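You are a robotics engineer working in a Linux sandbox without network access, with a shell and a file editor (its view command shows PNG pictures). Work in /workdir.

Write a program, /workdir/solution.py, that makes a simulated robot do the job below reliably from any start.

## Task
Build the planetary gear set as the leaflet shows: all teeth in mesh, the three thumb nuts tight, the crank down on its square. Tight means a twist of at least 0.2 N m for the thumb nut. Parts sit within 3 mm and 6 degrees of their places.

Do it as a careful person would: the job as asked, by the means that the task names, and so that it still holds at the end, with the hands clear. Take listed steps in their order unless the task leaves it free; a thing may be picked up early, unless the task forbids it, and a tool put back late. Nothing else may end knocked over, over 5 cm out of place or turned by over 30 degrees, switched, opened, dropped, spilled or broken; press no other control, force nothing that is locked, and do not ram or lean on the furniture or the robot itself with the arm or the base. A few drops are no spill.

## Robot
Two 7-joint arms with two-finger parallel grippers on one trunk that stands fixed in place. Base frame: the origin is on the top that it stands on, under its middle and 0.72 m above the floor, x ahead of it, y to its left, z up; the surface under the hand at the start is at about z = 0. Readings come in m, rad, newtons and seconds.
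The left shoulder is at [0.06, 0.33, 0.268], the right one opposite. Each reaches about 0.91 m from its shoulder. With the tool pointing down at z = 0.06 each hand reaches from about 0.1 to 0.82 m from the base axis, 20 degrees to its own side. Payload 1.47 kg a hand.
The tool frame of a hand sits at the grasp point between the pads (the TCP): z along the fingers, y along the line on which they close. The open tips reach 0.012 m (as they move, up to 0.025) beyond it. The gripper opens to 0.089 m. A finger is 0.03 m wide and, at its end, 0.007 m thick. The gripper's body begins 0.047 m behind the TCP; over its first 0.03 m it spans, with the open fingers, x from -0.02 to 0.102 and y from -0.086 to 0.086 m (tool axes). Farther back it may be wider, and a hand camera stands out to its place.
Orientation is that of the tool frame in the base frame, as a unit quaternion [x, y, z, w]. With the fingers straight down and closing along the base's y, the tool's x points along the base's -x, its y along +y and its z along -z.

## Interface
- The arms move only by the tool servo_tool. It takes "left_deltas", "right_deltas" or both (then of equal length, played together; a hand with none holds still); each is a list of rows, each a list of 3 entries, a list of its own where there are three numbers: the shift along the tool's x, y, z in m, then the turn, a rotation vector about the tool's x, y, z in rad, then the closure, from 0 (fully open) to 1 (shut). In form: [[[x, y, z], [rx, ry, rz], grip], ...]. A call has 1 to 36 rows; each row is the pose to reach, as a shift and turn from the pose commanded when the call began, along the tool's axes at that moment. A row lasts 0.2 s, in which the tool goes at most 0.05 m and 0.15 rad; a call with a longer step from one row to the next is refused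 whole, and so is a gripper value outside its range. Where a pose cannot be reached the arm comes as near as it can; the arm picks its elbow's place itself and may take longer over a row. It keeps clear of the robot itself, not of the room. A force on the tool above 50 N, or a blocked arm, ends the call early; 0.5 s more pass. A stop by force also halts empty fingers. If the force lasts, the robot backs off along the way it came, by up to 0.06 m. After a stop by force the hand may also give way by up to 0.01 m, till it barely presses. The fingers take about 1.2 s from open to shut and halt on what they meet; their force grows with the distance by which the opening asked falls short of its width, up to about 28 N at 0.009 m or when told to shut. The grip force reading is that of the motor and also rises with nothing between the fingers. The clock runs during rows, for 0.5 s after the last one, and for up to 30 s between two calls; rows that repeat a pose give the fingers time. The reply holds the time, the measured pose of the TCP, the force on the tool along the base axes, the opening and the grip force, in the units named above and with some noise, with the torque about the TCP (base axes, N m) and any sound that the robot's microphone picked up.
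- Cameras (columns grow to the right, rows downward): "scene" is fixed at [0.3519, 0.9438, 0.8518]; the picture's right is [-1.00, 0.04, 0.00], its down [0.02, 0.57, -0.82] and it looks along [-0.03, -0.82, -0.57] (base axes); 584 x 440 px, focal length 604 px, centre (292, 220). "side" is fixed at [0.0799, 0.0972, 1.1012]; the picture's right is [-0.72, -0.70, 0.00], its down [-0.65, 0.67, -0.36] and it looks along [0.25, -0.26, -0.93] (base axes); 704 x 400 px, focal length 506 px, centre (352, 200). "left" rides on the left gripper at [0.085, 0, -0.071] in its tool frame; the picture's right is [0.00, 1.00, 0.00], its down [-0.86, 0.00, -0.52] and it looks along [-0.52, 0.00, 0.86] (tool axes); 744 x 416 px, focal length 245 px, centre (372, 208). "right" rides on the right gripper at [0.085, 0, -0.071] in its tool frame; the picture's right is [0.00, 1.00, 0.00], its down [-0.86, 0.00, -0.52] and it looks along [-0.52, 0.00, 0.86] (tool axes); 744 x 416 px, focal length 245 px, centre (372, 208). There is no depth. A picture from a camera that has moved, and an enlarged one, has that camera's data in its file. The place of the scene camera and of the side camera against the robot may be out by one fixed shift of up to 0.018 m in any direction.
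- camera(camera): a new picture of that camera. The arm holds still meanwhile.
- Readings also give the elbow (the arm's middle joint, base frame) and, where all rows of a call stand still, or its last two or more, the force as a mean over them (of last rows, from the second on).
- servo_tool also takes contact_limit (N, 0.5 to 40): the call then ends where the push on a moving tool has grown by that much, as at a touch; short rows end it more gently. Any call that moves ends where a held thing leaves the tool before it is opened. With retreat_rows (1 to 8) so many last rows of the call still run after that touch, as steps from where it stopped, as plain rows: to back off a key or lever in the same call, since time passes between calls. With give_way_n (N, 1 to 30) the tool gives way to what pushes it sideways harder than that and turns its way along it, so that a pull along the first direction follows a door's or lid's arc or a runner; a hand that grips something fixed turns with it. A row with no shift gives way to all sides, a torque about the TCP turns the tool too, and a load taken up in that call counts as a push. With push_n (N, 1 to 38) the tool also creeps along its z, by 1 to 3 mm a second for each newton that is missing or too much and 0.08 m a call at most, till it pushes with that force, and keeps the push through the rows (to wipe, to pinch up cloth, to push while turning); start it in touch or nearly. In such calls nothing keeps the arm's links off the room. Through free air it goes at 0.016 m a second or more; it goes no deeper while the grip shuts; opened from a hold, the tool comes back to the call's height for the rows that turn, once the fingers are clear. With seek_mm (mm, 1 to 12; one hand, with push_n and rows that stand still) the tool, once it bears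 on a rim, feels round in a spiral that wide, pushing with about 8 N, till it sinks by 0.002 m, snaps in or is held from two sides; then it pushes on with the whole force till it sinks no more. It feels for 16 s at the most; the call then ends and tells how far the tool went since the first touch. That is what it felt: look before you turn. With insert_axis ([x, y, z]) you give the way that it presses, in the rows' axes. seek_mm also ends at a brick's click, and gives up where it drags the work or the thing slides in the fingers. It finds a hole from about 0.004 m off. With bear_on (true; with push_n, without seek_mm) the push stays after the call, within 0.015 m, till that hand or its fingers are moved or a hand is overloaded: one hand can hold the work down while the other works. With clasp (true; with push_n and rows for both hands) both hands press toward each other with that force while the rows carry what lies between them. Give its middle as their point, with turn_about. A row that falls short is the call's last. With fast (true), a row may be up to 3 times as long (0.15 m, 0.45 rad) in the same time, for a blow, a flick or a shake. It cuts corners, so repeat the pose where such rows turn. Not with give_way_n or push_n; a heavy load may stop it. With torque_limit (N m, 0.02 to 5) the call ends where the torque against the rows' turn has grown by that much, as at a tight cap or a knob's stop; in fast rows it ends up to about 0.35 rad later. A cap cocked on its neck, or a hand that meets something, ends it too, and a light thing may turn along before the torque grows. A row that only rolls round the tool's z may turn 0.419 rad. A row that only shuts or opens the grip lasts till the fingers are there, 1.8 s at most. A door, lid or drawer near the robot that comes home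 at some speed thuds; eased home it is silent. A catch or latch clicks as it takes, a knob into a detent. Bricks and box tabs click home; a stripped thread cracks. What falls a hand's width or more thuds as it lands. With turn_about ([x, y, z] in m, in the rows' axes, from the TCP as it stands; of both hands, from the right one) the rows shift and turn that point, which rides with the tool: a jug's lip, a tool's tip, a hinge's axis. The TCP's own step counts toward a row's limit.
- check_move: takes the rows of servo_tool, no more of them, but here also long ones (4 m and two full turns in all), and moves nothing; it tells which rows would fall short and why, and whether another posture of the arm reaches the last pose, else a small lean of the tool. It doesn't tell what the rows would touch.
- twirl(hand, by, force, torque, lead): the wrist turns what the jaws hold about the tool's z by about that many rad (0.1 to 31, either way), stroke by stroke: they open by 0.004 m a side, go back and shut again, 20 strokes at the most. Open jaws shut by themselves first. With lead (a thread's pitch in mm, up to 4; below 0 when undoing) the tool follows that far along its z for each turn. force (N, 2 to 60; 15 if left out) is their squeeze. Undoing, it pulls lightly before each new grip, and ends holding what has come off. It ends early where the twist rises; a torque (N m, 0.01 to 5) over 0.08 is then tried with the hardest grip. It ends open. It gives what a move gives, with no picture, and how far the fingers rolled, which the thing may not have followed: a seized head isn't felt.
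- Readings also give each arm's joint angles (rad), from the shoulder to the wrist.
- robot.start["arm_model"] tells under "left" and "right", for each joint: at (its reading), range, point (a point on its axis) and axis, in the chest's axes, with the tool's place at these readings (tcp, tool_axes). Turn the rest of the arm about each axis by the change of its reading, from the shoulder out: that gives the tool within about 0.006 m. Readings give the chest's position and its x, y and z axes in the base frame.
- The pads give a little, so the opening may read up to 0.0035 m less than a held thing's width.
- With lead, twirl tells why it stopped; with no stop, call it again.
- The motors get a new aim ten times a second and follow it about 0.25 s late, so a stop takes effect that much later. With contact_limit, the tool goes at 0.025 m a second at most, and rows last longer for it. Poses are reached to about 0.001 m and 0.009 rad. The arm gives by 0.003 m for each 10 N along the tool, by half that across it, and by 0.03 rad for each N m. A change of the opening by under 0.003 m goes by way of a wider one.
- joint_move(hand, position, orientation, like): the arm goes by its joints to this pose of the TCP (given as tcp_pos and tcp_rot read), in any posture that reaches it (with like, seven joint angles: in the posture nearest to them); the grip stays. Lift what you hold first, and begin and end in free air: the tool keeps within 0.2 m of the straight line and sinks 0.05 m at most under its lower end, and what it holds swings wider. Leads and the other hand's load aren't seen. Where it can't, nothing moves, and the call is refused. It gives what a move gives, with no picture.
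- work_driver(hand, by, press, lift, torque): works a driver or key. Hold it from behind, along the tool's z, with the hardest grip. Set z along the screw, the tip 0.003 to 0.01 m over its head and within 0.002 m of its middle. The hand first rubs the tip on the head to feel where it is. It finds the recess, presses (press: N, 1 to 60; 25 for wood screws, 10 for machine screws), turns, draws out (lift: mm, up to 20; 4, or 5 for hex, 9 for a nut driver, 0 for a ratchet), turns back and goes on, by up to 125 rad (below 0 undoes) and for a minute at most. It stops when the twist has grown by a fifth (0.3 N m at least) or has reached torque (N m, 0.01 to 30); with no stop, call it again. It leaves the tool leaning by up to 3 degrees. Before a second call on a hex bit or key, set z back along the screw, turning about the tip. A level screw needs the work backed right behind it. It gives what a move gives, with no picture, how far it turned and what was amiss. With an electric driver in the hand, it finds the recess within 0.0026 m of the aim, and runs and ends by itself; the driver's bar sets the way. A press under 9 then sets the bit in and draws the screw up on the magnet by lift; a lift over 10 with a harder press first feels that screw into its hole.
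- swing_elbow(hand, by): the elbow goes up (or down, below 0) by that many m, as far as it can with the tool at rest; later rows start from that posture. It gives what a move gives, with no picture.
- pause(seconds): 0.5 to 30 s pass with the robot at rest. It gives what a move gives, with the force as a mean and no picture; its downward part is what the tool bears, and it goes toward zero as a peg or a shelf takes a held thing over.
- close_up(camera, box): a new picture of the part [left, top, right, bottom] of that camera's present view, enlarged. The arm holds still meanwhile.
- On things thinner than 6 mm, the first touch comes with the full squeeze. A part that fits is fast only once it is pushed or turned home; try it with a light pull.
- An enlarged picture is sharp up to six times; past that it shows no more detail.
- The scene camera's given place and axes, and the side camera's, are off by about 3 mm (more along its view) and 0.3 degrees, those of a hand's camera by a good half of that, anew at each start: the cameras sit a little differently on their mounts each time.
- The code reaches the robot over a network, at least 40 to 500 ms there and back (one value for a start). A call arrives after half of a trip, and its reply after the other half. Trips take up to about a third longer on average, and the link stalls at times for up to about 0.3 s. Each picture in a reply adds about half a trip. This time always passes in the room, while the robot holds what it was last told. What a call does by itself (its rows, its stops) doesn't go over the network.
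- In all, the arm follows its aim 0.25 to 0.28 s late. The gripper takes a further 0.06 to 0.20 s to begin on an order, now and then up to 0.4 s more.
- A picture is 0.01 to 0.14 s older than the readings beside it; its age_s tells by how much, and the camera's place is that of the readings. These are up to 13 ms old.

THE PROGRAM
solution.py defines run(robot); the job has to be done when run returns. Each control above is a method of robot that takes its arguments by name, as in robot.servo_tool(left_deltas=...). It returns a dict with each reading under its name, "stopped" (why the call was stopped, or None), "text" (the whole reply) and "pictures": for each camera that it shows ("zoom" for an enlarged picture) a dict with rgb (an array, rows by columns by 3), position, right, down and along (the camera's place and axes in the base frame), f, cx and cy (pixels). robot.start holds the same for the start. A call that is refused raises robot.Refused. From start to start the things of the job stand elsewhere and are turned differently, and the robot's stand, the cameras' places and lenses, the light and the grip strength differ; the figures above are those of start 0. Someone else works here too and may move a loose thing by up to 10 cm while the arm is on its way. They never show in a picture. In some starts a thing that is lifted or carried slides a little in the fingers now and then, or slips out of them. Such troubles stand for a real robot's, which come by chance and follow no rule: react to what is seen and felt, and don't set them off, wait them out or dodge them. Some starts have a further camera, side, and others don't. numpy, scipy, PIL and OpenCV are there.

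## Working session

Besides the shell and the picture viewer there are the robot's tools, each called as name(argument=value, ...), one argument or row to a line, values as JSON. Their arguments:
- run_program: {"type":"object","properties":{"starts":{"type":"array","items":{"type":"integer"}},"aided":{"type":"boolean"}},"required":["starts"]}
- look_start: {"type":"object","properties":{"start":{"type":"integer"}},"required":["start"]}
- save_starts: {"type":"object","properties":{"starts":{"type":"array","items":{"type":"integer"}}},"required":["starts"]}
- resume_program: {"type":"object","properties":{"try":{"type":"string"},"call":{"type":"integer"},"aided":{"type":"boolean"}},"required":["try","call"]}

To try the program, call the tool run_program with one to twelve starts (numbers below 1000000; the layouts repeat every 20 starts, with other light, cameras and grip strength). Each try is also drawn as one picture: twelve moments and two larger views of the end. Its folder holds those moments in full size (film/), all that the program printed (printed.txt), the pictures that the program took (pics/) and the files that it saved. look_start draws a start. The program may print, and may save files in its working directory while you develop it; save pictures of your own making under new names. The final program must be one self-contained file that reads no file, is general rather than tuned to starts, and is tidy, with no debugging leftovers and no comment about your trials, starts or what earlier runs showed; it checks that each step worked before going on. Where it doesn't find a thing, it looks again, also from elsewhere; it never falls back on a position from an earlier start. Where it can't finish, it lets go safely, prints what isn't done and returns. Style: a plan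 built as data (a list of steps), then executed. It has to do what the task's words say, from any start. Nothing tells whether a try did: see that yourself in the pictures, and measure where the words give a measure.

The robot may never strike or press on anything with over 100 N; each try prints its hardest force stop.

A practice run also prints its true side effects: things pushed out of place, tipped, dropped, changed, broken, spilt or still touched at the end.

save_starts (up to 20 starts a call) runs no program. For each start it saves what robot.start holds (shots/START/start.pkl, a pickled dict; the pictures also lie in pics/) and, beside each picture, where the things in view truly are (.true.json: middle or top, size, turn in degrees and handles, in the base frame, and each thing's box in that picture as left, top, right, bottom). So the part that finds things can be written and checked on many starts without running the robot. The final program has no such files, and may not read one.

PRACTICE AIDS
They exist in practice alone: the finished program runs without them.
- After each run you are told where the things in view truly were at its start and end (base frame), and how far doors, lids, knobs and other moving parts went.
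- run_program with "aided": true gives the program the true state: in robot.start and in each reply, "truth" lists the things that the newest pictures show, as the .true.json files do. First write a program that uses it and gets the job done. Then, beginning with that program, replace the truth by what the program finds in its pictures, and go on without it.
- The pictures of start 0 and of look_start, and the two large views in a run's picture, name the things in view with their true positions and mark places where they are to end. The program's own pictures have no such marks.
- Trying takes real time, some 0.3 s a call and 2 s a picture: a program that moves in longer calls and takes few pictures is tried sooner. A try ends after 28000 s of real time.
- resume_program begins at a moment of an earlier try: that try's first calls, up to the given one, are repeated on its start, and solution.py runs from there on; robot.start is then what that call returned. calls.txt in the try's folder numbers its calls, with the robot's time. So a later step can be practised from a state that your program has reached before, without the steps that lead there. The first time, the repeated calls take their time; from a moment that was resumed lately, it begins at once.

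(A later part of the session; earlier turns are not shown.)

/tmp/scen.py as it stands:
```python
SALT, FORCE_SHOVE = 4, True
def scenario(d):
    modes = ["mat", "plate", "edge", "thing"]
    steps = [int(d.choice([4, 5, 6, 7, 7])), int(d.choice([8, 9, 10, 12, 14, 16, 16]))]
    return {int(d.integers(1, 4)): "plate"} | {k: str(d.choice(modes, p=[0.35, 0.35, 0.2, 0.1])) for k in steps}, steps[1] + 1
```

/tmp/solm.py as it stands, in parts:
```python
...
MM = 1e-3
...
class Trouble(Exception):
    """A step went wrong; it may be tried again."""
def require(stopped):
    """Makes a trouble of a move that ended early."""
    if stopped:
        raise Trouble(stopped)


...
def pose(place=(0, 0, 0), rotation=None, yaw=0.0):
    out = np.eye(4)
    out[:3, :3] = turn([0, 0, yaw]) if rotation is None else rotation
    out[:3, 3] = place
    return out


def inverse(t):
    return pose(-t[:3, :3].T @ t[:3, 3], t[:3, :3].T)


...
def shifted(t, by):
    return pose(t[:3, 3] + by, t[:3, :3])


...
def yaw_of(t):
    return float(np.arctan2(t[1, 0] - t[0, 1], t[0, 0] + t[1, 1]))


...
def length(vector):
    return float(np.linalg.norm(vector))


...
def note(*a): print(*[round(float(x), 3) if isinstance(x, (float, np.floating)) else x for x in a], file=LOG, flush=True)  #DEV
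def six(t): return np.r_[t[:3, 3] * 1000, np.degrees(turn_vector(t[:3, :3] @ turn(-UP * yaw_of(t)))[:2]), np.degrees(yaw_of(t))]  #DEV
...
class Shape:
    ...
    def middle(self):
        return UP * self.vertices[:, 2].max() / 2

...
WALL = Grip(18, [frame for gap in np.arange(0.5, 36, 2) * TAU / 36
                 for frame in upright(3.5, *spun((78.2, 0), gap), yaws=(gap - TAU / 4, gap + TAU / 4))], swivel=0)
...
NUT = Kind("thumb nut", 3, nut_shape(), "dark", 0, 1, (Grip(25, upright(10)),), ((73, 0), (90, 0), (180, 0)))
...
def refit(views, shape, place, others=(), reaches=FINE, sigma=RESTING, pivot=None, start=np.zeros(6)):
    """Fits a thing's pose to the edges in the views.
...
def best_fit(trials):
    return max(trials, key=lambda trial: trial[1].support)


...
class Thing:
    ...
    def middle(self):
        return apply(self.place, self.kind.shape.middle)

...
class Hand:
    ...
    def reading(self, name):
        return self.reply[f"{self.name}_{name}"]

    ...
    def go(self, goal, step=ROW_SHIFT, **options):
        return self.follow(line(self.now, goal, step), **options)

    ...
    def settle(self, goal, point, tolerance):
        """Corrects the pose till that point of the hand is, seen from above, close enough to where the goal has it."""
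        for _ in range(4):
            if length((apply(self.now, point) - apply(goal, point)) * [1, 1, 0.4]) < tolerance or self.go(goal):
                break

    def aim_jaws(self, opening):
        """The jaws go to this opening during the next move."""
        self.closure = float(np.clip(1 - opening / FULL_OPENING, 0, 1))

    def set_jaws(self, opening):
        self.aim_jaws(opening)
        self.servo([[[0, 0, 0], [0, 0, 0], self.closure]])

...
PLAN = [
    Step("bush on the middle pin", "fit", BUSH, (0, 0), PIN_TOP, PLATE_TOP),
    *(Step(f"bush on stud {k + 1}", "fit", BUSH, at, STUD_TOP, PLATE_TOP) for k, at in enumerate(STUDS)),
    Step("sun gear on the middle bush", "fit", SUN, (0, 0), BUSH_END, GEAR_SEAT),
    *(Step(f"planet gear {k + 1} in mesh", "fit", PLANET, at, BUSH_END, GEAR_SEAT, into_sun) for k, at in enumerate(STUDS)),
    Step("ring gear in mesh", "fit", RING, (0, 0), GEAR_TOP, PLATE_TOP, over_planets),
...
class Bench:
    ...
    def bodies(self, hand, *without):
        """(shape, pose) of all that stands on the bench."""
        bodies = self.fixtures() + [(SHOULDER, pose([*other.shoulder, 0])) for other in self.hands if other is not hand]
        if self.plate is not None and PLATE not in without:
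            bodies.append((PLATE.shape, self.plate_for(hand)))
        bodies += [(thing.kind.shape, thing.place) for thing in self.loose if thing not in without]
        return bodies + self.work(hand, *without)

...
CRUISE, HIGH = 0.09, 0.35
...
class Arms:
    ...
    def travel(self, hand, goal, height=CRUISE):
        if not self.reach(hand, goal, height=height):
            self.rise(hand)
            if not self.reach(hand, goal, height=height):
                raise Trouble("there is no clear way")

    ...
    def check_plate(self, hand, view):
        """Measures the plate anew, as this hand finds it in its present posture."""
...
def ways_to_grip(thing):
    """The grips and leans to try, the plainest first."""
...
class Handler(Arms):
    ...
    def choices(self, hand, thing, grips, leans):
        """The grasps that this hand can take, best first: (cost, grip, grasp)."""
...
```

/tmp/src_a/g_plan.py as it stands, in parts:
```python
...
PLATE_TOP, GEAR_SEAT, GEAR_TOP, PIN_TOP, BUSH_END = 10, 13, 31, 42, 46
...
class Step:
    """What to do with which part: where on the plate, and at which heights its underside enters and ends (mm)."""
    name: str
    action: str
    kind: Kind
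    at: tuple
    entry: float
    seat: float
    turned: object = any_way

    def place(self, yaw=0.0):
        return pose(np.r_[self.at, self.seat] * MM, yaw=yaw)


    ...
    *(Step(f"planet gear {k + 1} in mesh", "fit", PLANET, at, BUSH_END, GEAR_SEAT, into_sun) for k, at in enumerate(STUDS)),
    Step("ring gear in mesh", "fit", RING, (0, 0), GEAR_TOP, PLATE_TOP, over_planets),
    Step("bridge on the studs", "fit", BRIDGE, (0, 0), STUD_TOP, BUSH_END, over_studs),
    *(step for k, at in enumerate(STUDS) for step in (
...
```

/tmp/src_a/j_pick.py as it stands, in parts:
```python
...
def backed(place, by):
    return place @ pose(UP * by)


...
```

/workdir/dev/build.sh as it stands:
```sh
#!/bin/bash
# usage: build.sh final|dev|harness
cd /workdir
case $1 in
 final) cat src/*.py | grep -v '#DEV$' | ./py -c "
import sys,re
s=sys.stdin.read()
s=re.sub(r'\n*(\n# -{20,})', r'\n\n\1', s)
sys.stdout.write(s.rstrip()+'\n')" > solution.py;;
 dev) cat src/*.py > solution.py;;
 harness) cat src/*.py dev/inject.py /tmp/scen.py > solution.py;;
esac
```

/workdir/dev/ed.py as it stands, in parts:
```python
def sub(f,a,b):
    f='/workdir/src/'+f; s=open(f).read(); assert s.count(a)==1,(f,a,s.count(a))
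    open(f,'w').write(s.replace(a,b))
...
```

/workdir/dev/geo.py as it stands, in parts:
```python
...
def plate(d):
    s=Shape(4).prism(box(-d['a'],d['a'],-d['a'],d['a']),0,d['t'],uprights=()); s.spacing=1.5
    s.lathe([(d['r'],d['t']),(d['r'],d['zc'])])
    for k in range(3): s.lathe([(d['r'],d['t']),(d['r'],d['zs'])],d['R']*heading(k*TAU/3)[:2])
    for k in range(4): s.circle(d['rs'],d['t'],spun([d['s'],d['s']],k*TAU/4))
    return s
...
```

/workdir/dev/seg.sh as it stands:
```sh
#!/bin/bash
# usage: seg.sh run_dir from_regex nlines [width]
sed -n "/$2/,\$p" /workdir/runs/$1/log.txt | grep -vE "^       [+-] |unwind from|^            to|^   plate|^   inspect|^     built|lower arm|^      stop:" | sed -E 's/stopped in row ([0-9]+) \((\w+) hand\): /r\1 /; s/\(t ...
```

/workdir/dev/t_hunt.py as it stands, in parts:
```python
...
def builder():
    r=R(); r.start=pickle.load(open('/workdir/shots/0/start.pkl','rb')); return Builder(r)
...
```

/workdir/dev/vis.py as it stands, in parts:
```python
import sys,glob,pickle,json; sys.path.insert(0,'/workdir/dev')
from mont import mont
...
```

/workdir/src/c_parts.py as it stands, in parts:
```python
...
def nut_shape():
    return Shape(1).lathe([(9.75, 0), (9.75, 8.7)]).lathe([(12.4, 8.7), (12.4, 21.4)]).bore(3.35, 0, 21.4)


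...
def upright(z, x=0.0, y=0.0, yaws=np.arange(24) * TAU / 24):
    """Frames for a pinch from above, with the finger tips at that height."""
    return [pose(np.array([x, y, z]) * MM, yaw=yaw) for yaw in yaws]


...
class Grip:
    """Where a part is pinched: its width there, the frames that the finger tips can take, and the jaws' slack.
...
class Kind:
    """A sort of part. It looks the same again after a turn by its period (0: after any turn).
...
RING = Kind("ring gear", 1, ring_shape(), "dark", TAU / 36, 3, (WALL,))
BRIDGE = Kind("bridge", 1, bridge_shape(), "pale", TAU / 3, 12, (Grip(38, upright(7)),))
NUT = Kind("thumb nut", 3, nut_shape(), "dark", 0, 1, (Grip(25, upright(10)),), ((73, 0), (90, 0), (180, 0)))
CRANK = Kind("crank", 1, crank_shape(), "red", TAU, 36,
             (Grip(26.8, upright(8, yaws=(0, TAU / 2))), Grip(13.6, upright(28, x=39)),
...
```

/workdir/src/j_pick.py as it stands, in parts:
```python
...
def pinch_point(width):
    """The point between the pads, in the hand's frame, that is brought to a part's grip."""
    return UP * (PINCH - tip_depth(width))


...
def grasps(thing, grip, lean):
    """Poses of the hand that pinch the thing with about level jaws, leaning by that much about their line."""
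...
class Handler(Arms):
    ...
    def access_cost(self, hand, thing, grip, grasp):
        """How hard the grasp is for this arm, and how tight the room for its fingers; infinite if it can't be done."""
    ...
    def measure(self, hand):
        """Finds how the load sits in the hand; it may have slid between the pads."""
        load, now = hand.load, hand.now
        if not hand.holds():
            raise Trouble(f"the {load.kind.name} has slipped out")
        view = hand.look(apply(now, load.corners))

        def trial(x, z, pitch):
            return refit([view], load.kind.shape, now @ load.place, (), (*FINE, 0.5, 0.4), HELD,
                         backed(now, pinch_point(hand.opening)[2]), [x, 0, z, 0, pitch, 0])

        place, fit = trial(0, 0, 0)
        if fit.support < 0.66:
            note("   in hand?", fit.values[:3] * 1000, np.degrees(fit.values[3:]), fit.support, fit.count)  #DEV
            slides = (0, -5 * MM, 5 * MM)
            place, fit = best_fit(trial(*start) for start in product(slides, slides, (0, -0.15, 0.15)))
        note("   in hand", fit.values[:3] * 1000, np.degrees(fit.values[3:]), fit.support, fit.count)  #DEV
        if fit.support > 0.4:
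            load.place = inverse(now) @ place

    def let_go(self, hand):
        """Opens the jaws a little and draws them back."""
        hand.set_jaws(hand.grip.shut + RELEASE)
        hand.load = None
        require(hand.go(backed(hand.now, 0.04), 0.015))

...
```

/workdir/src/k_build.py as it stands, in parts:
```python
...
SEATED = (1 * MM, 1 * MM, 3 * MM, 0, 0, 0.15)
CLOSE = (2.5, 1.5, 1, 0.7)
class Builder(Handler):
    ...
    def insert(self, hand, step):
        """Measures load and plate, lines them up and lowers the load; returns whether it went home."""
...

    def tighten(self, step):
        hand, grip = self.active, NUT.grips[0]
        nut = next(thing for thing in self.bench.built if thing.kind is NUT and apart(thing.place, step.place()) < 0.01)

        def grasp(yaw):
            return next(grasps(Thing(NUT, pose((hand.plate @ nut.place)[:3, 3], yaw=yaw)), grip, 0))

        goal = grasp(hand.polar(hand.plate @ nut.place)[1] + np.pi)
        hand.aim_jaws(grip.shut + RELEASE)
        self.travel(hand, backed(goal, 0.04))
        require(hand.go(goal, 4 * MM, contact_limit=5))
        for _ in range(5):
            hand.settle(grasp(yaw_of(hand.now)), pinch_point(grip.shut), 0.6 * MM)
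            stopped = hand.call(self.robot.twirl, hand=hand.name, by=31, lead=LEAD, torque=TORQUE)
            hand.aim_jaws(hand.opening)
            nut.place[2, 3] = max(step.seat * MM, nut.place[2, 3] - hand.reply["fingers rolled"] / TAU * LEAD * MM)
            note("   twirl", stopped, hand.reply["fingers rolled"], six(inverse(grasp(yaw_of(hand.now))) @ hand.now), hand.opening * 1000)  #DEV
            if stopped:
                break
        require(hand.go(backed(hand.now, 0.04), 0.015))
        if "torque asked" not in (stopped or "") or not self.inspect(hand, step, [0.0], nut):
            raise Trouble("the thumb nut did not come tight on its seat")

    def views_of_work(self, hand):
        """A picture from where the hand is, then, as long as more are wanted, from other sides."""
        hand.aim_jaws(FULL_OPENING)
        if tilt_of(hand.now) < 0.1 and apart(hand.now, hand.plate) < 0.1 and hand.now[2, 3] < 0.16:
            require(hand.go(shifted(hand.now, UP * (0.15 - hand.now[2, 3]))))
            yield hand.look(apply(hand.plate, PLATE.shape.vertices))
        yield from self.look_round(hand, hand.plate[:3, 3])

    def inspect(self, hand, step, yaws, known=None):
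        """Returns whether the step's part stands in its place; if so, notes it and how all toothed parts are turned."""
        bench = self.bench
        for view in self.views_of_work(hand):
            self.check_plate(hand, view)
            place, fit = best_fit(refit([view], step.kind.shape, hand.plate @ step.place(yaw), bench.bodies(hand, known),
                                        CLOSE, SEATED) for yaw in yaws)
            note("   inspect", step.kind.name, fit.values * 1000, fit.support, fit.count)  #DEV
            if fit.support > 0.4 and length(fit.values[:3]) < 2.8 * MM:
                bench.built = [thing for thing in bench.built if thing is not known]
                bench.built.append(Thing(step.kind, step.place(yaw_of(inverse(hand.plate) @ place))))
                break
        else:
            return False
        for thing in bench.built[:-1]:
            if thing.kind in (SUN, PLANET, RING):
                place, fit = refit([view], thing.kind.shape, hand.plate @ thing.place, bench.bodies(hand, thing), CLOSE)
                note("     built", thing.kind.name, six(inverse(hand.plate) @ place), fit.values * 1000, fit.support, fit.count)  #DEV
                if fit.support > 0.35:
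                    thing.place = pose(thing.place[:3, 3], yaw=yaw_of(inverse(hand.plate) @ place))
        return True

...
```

```bash
cd /workdir && dev/seg.sh 024_start310 "STEP thumb nut on stud 1" 16 170; echo; dev/seg.sh 024_start314 "STEP planet gear 1" 36 200 | grep -vE "^(left|right)_|^chest" | head -14; echo; dev/seg.sh 024_start307 "STEP bush on stud 2" 12 170 ; echo; dev/seg.sh 024_start305 "STEP bridge" 34 150
```

```text
STEP thumb nut on stud 1 792.4
 shoved [410.1 -87.1 32.0 0. 0. 90.] [410.1 -42.1 32.0 0. 0. 90.] [410.6 -42.2 31.9 -0.1 -0.3 90.1]
TROUBLE no hand could get at the thumb nut 810.6 [409.7 -42.3 122.7 -0. -0.3 90.] 0.0
 stock ['thumb nut']
 located thumb nut [421.6 -14.6 17.9 -11.2 -83.7 -74.1] 84.4 0.2 544 2.708
 guess thumb nut [308.1 -32.7 13.6 90.7 -33.3 -111.3] 1.367
 located thumb nut [405.5 -13.3 28.1 0.7 154.2 15.8] 154.2 0.2 703 2.706
 guess thumb nut [420.9 -12.9 18.0 1.2 -99.3 144.5] 1.861
 located thumb nut [412.0 -12.9 -0.5 1.9 2.6 16.4] 3.2 0.6 456 2.791
 stock []
 approach left [187.8 -195.6 35.2 0. 0. 105.] 0.3 25 18 [0]
 seen [187.4 -195.9 -0. 0. 0. -0.] 0.9 [(([187., -196., 0., 0.]), (0.49))]
 close [187.6 -195.8 -0. 0. 0. -0.] [0.1 0.1 -0.0] 0.7 187
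 gripped [0.6 -0.0 0.0 -0.1 -0.2 0.1] 25.3 [0.5, -0.2, 0.2] 27.8
 check: 12 left hand would fall short: row 2 (row 2: the arm would meet ... (row 2: the arm would meet the other arm; short by 0.0 m and 0.0 rad; another posture of the a
 check: 15 left hand would fall short: row 2 (row 2: the arm would meet ... (row 2: the arm would meet the other arm; short by 0.0 m and 0.0 rad; another posture of the a

STEP planet gear 1 in mesh 466.2
 approach left [73.8 -175.1 48.5 -10.1 -17.3 149.7] 1.8 27.6 18 [0]
 seen [79.6 -179.7 0. 0. 0. 14.9] 0.6 [(([80., -180., 0., 0.]), (0.28)), (([247., -143., 45., -78.]), (0.22))]
 close [79.7 -179.8 0. 0. 0. 14.6] [0.0 -0.0 -4.3] 0.8 578
 gripped [0.1 0.5 0.4 0.0 -0.2 0.2] 26.9 [-0.2, -0.2, 0.2] 21.2
 check: 19 left hand would fall short: row 1, 2, 3, 4 (row 1: the arm w ... (row 1: the arm would meet the other arm; short by 0.0 m and 0.0 rad; another posture of the arm reaches the last pose)
 fell short [-186.0 -348.1 -44.4 10.8 -30.1 -133.0] [1.161, 0.197, 0.513, 2.213, -0.653, 0.71, 1.6] clock: 484.8
TROUBLE the arm fell short 484.8 [61.5 -168.8 117.9 -9.9 -17.1 149.8] 26.9
 fell short [0.3 -0.1 33.2 -0.1 -0.0 -0.0] [1.161, 0.195, 0.513, 2.211, -0.651, 0.712, 1.6] clock: 485.7
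 check: 16 left hand would fall short: row 1, 2, 3, 4, 5, 6, 7 (row 1: ... (row 1: the arm would meet the other arm; short by 0.0 m and 0.0 rad; another posture of the arm reaches the last pose)
 check: 18 left hand would fall short: row 1, 2, 3, 4, 5, 6, 7, 8 (row ... (row 1: the arm would meet the other arm; short by 0.0 m and 0.0 rad; another posture of the arm reaches the last pose)
 check: 18 left hand would fall short: row 1, 2 (row 1: the arm would m ... (row 1: the arm would meet the other arm; short by 0.0 m and 0.0 rad; another posture of the arm reaches the last pose)
 in hand [-0.8 -0.0 0.6] [-0.0 -0.2 0.2] 0.7 383
 set down [457.3 149.3 0.6 0.0 0.0 45.3] [450.2 149.3 48.7 0.0 -20.0 -179.7] 0.6 26.9

STEP bush on stud 2 165.4
 approach left [158.1 -84.9 35.3 0. 0. 105.] 0.1 13.9 18 [0]
 seen [157.8 -84.4 0. 0. 0. -0.] 0.7 [(([158., -84., 0., 0.]), (0.43))]
 close [157.8 -84.9 0. 0. 0. -0.] [-0.0 -0.4 0.] 0.9 271
 gripped [-0.6 -0.2 -0.0 -0.1 0.1 -0.0] 0.1 [0.7, 0.4, -0.7] 22.7
TROUBLE the jaws missed the bush 181.6 [158.2 -85.5 35.3 -0.1 -0.1 104.9] 0.1
 stock []
 approach left [143.6 -25.4 35.3 0. 0. 105.] 0.1 13.9 18 [0]
 seen [142.4 -26.3 0. 0. 0. 0.] 0.7 [(([142., -26., 0., 0.]), (0.41))]
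 close [142.5 -26.7 0. 0. 0. 0.] [0.0 -0.3 0.0] 0.9 271
 gripped [0.4 0.3 0.6 0. 0. -0.0] 13.4 [0.1, 0.0, -0.2] 27.9
 in hand [0.3 -0.4 -0.2] [0.1 -0.0 0.1] 0.8 127

STEP bridge on the studs 652.8
 approach right [416.5 -307.2 31.4 0. 0. 177.9] 0.5 38 18 [0]
 seen [416.8 -307.2 -0. 0. 0. 58.] 0.7 [(([417., -307., 0., 0.]), (0.4))]
 close [416.9 -307.4 -0. 0. 0. 58.0] [0.0 -0.2 0.1] 0.8 566
 gripped [-0.0 -0.4 0.2 0.3 0.2 -0.0] 38.1 [0.1, 0.4, -0.1] 27.7
 in hand? [-0.1 0.4 1.8] [0.4 0.4 2.2] 0.3 503
 in hand [2. 0.4 0.8] [-0.3 4.7 2.7] 0.3 500
 down [0.3 0.0 20.9] [-0.4, -0.4, 1.3] [0.03, 0.01, 0.0] 37.5
 worked None [2.6 1.6 66.6 0.1 -0.3 119.4]
 down [2.0 1.3 21.0] [-0.6, 0.6, 2.6] [0.11, 0.04, -0.0] 37.5
 in hand? [0.1 0.4 1.4] [-0.0 0.0 1.0] 0.3 502
 in hand [2.6 0.4 0.6] [0.1 5.6 2.5] 0.3 497
 down [0.6 0.4 20.8] [0.6, 0.1, -0.1] [0.02, 0.02, -0.0] 37.5
 worked None [0.3 0.5 66.7 0.4 -0.2 119.6]
 down [-0.8 0.0 20.7] [0.0, 0.9, 0.8] [0.01, -0.02, 0.0] 37.5
 in hand? [0.0 0.3 1.6] [0.2 0.9 0.8] 0.2 504
 in hand [0.0 0.3 1.6] [0.2 0.9 0.8] 0.2 504
 down [0.4 -0.1 20.8] [0.1, -0.6, 0.5] [0.01, 0.07, -0.0] 37.5
 worked None [0.6 0.3 66.6 0.5 0.0 119.8]
 down [0.3 -0.5 20.6] [-0.1, 0.1, 1.9] [0.1, 0.04, 0.0] 37.5
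TROUBLE the bridge does not go on 736.1 [406.4 -142.5 122.9 -0.0 -0.3 -119.4] 37.5
 in hand? [-0.2 0.9 1.5] [0.1 -0.0 -1.4] 0.3 500
 in hand [-0.2 0.9 1.5] [0.1 -0.0 -1.4] 0.3 500
 set down [247.7 139.4 -1.3 -0.1 0.3 120.3] [247.8 139.7 30.4 -0.1 -0.0 -119.7] -1.7 37.3
 approach right [247.7 139.4 31.4 0. 0. -100.] 0.5 38 18 [0]
 seen [248.0 139.2 -0. 0. 0. 12.3] 0.7 [(([248., 139., 0., 0.]), (0.38))]
 close [248.3 139.0 -0. 0. 0. 12.3] [0.2 -0.2 0.6] 0.8 580
 gripped [-0.1 0.0 -0.1 0.1 0.1 -0.2] 37.0 [-0.7, 0.8, 1.3] 27.6
 in hand [0.0 0.0 -0.5] [0.0 -0.1 -0.2] 0.8 491
 down [-0.3 -0.3 -0.6] [-1.4, 1.4, 3.0] [0.22, 0.09, 0.0] 37.0
STEP thumb nut on stud 1 815.2
 approach right [216.0 20.2 35.2 0. 0. -120.] 0.3 25 18 [0]
 seen [215.6 20.1 -0. 0. 0. 0.0] 0.7 [(([216., 20., 0., 0.]), (0.42))]
 close [215.5 19.9 -0. 0. 0. 0.0] [-0.0 -0.1 0.0] 0.7 187
```

```bash
cd /workdir && cat > /tmp/e2.py <<'EOF'
import sys; sys.path.insert(0,'/workdir/dev')
from ed import *
sub('c_parts.py', 'NUT = Kind("thumb nut", 3, nut_shape(), "dark", 0, 1, (Grip(25, upright(10)),), ((73, 0), (90, 0), (180, 0)))',
 'NUT = Kind("thumb nut", 3, nut_shape(), "dark", 0, 1,\n           (Grip(25, upright(10) + upright(13)),), ((73, 0), (90, 0), (180, 0)))')
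sub('g_plan.py', '''    """What to do with which part: where on the plate, and at which heights its underside enters and ends (mm)."""
''', '''    """What to do with which part: where on the plate, and at which heights its underside enters and ends.

    Play is how far aside of its place the part may be seen to lie after the step. All in mm.
    """
''')
sub('g_plan.py', "    turned: object = any_way\n", "    turned: object = any_way\n    play: float = 2.8\n")
sub('g_plan.py', '''    Step("ring gear in mesh", "fit", RING, (0, 0), GEAR_TOP, PLATE_TOP, over_planets),
''', '''    Step("ring gear in mesh", "fit", RING, (0, 0), GEAR_TOP, PLATE_TOP, over_planets, play=4.5),
    Step("ring gear in the middle", "centre", RING, (0, 0), GEAR_TOP, PLATE_TOP, play=2.4),
''')
sub('k_build.py', "                                        CLOSE, SEATED) for yaw in yaws)", "                                        (step.play, *CLOSE), SEATED) for yaw in yaws)")
sub('k_build.py', "length(fit.values[:3]) < 2.8 * MM:", "length(fit.values[:3] / [step.play, step.play, 2.8]) < MM:")
sub('k_build.py', "    def tighten(self, step):", '''    def find_built(self, hand, thing):
        """The part as it really lies, and its shift from its place."""
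        for view in self.views_of_work(hand):
            self.check_plate(hand, view)
            place, fit = refit([view], thing.kind.shape, hand.plate @ thing.place, self.bench.bodies(hand, thing), (4.5, *CLOSE))
            note("   lies", fit.values * 1000, fit.support, fit.count)  #DEV
            if fit.support > 0.5:
                return Thing(thing.kind, place), np.r_[fit.values[:2], 0]
        raise Trouble(f"the {thing.kind.name} can't be made out")

    def centre(self, step):
        """The ring floats on the planets. It is pinched where it lies and drawn to the middle."""
        hand, grip = self.active, step.kind.grips[0]
        ring = next(thing for thing in self.bench.built if thing.kind is step.kind)
        for play in np.linspace(0.5, 1, 4) * step.play * MM:
            seen, shift = self.find_built(hand, ring)
            if length(shift) < play:
                return
            cost, grasp = min(((self.access_cost(hand, ring, grip, grasp) - abs(grasp[:3, 1] @ shift) / play, grasp)
                               for grasp in grasps(seen, grip, 0)), key=lambda choice: choice[0])
            if cost == np.inf:
                break
            hand.grip = grip
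            hand.aim_jaws(grip.wide)
            self.travel(hand, backed(grasp, CRUISE))
            require(hand.go(backed(grasp, 0.04)) or hand.go(grasp, 4 * MM, contact_limit=5))
            hand.settle(grasp, pinch_point(grip.shut), 0.6 * MM)
            hand.set_jaws(0)
            hand.settle(shifted(grasp, -shift), pinch_point(grip.shut), 0.35 * MM)
            note("   drawn", six(grasp), six(inverse(shifted(grasp, -shift)) @ hand.now), hand.reading("force"), hand.opening * 1000)  #DEV
            self.let_go(hand)
        if length(self.find_built(hand, ring)[1]) > step.play * MM:
            raise Trouble(f"the {step.kind.name} does not stay in the middle")

    def tighten(self, step):''')
sub('j_pick.py', "        def trial(x, z, pitch):", "        def trial(x=0.0, z=0.0, pitch=0.0, yaw=0.0):")
sub('j_pick.py', "[x, 0, z, 0, pitch, 0])", "[x, 0, z, 0, pitch, yaw])")
sub('j_pick.py', "place, fit = trial(0, 0, 0)", "place, fit = trial()")
sub('j_pick.py', """            place, fit = best_fit(trial(*start) for start in product(slides, slides, (0, -0.15, 0.15)))
""", """            starts = [*product(slides, slides, (0, -0.15, 0.15)), *((0, 0, 0, yaw) for yaw in (-0.3, -0.15, 0.15, 0.3))]
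            place, fit = best_fit(trial(*start) for start in starts)
""")
EOF
./py /tmp/e2.py; grep -n "STEP ring\|STEP bridge" runs/024_start319/log.txt; awk '$2>495 && $2<545' runs/024_start319/calls.txt | grep -E "close_up|camera" | tr '\n' ';'; ls runs/024_start319/pics | grep png | sort -n | awk -F_ '$1>215 && $1<290' | tr '\n' ' '; grep calibrate runs/024_start319/log.txt; echo; awk '$2>650 && $2<700' runs/024_start305/calls.txt | grep -E "close_up|camera" | tr '\n' ';';  grep calibrate runs/024_start305/log.txt; ls runs/024_start305/pics | grep png | sort -n | awk -F_ '$1>350 && $1<420' | tr '\n' ' '
```

```text
119:STEP ring gear in mesh 471.1
174:STEP bridge on the studs 667.1
270 496.6 s close_up;271 497.4 s camera;282 521.0 s close_up;285 525.1 s close_up;288 530.4 s close_up;291 535.6 s close_up;216_zoom.png 224_zoom.png 225_right.png 237_zoom.png 240_right.png 243_zoom.png 250_zoom.png 251_right.png 262_zoom.png 263_right.png 273_zoom.png 277_right.png 280_zoom.png 286_zoom.png 287_right.png calibrate left [-0.69 -1.65  0.07 -2.05  2.52  2.24 -0.61 -0.51  0.94] 0.821 1835
calibrate right [ 0.22  0.85 -1.82  0.22 -0.17  0.09 -0.14 -0.54 -0.21] 0.842 1107

395 653.0 s close_up;398 656.8 s camera;401 664.7 s close_up;409 676.4 s close_up;410 678.7 s camera;421 696.5 s close_up;422 698.8 s camera;calibrate left [ 0.23 -2.49  0.09  1.74 -0.33  0.76 -0.6  -2.54 -0.71] 0.739 1840
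calibrate right [-0.63  0.26 -6.11  0.35 -2.86 -1.42 -0.33  0.13  2.01] 0.85 1390
358_right.png 362_zoom.png 370_zoom.png 371_right.png 383_zoom.png 386_right.png 389_zoom.png 395_zoom.png 396_right.png 408_zoom.png 411_right.png 414_zoom.png 
```

```bash
cd /workdir && ls runs/024_start319/pics | grep png | sort -n | awk -F_ '$1>287 && $1<320' | tr '\n' ' '; cat > dev/t_ring.py <<'EOF'
from t_hunt import *
import os
run='024_start319'; b=builder(); be=b.bench; be.plate=pose([0.4057,-0.0894,0]); be.leaflets=[pose([0.5567,-0.097,0])]
Y=[0,0,0,0,90.58,135.76,-104.68,74]
be.built=[Thing(s.kind,s.place(np.radians(y))) for s,y in zip(PLAN[:8],Y)]
M=np.array([0.22,0.85,-1.82,0.22,-0.17,0.09])/1000
hand=b.hands['right']; hand.plate=be.plate; step=PLAN[8]
names=sorted([f[:-4] for f in os.listdir(f'/workdir/runs/{run}/pics') if f.endswith('zoom.png') and 287<int(f.split('_')[0])<320])[:7]
for n in names:
    v=view(run,n,M)
    p,f=refit([v],RING.shape,be.plate@step.place(np.radians(29.95)),be.bodies(hand),(step.play,*CLOSE),SEATED)
    p2,f2=refit([v],RING.shape,be.plate@step.place(yaw_of(p)),be.bodies(hand),(4.5,*CLOSE))
    print(n,f.values*1000,round(f.support,2),f2.values*1000,round(f2.support,2))
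ring=Thing(RING,step.place(0.52)); be.built.append(ring)
for h in b.hands.values():
    cs=[(round(np.degrees(np.arctan2(*(g[:2,3]-be.plate[:2,3])[::-1]))),round(float(b.access_cost(h,ring,WALL,g)),2)) for g in grasps(Thing(RING,be.plate@ring.place),WALL,0)]
    print(h.name,[c for c in cs if c[1]<np.inf])
be.plate=pose([0.306,0.0105,0]); be.leaflets=[pose([0.471,0.01,0])]; hand.plate=None
be.built=[Thing(s.kind,s.place()) for s in PLAN[:11] if s.action=='fit']
th=Thing(NUT,pose([0.413,-0.057,0])); be.loose=[th]
for h in b.hands.values():
    for grips,leans in ways_to_grip(th):
        ch=b.choices(h,th,grips,leans); print(h.name,len(ch),[(round(float(c),2),six(g).round()) for c,_,g in ch[:2]])
        if ch: break
EOF
cd dev; ../py t_ring.py
```

```text
296_zoom.png 299_right.png 302_zoom.png 310_zoom.png 311_right.png 296_zoom [ 0.47 -0.9   1.16 11.93] 0.04 [ 0.38 -1.85  4.93] 0.04
302_zoom [0. 0. 0. 0.] 0.0 [0. 0. 0.] 0.0
310_zoom [ 0.48 -0.49 -0.27  0.95] 0.07 [ 0.39 -1.3   5.73] 0.06
left [(55, 1.56), (175, 1.51), (175, 2.83), (-65, 1.68), (-65, 1.93)]
right [(55, 1.99), (55, 1.65), (175, 2.69), (175, 1.51), (-65, 1.56)]
left 36 [(1.99, array([413., -57.,  38.,   0.,   0., 135.])), (1.99, array([413., -57.,  38.,   0.,   0., 120.]))]
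right 34 [(2.01, array([ 413.,  -57.,   38.,    0.,    0., -120.])), (2.06, array([413., -57.,  38.,   0.,   0., -75.]))]
```

```bash
cd /workdir && ls runs/024_start319/pics | grep png | sort -n | awk -F_ '$1>311 && $1<365' | tr '\n' ' '; cd dev; sed -i 's/287<int(f.split(._.)\[0\])<320/311<int(f.split("_")[0])<365/' t_ring.py; cat >> t_ring.py <<'EOF'
be.plate=pose([0.4057,-0.0894,0]); be.leaflets=[pose([0.5567,-0.097,0])]; be.loose=[]
for y in range(0,20,2):
    ring=Thing(RING,step.place(np.radians(y))); be.built=[Thing(s.kind,s.place(0.1)) for s in PLAN[:8]]+[ring]
    cs=[(round(np.degrees(np.arctan2(*(g[:2,3]-be.plate[:2,3])[::-1]))),round(float(b.access_cost(hand,ring,WALL,g)),1)) for g in grasps(Thing(RING,be.plate@ring.place),WALL,0)]
    print(y,[c for c in cs if c[1]<np.inf])
EOF
../py t_ring.py | grep -v "^left\|^right"
```

```text
323_zoom.png 326_zoom.png 329_zoom.png 332_zoom.png 340_zoom.png 343_zoom.png 346_zoom.png 349_right.png 352_right.png 355_right.png 363_left.png 323_zoom [ 2.5   1.54 -0.42 16.62] 0.71 [ 2.32  1.65 -0.1 ] 0.72
326_zoom [ 2.81  1.93 -0.73 -4.06] 0.42 [  2.6    2.   -24.17] 0.48
329_zoom [ 2.11  2.07 -0.69 16.51] 0.72 [ 2.22  2.24 -0.41] 0.71
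332_zoom [ 2.37  2.38 -0.51 15.  ] 0.68 [2.47 2.34 1.07] 0.69
340_zoom [ 2.5   2.46 -0.46 15.21] 0.69 [2.55 2.44 1.01] 0.69
343_zoom [ 2.11  1.99 -0.61 16.6 ] 0.71 [ 2.2   2.09 -0.45] 0.71
346_zoom [  2.66   1.77  -0.86 -26.07] 0.49 [ 2.53  2.23 -6.56] 0.44
0 [(65, 2.1), (65, 1.6), (-175, 2.3), (-175, 1.5), (-55, 1.6)]
2 [(67, 2.3), (67, 1.8), (-173, 2.5), (-173, 1.8), (-53, 1.7)]
4 [(69, 2.5), (69, 1.8), (-171, 2.5), (-171, 1.8), (-51, 1.8)]
6 [(51, 2.2), (51, 1.9), (71, 2.6), (71, 2.0), (171, 3.2), (171, 1.8), (-169, 2.6), (-169, 2.0), (-69, 1.8), (-49, 1.9)]
8 [(53, 2.0), (53, 1.7), (173, 2.9), (173, 1.6), (-67, 1.6)]
10 [(55, 2.0), (55, 1.7), (175, 2.7), (175, 1.5), (-65, 1.6)]
12 [(57, 2.0), (57, 1.6), (177, 2.6), (177, 1.5), (-63, 1.6)]
14 [(59, 2.0), (59, 1.6), (179, 2.5), (179, 1.5), (-61, 1.6)]
16 [(61, 2.1), (61, 1.6), (-179, 2.5), (-179, 1.5), (-59, 1.6)]
18 [(63, 2.1), (63, 1.6), (-177, 2.4), (-177, 1.5), (-57, 1.6)]
```

```bash
cd /workdir && dev/build.sh dev && ./py -c "import solution; print('ok')" && cp -r src keep/src_025
```

```text
ok
```

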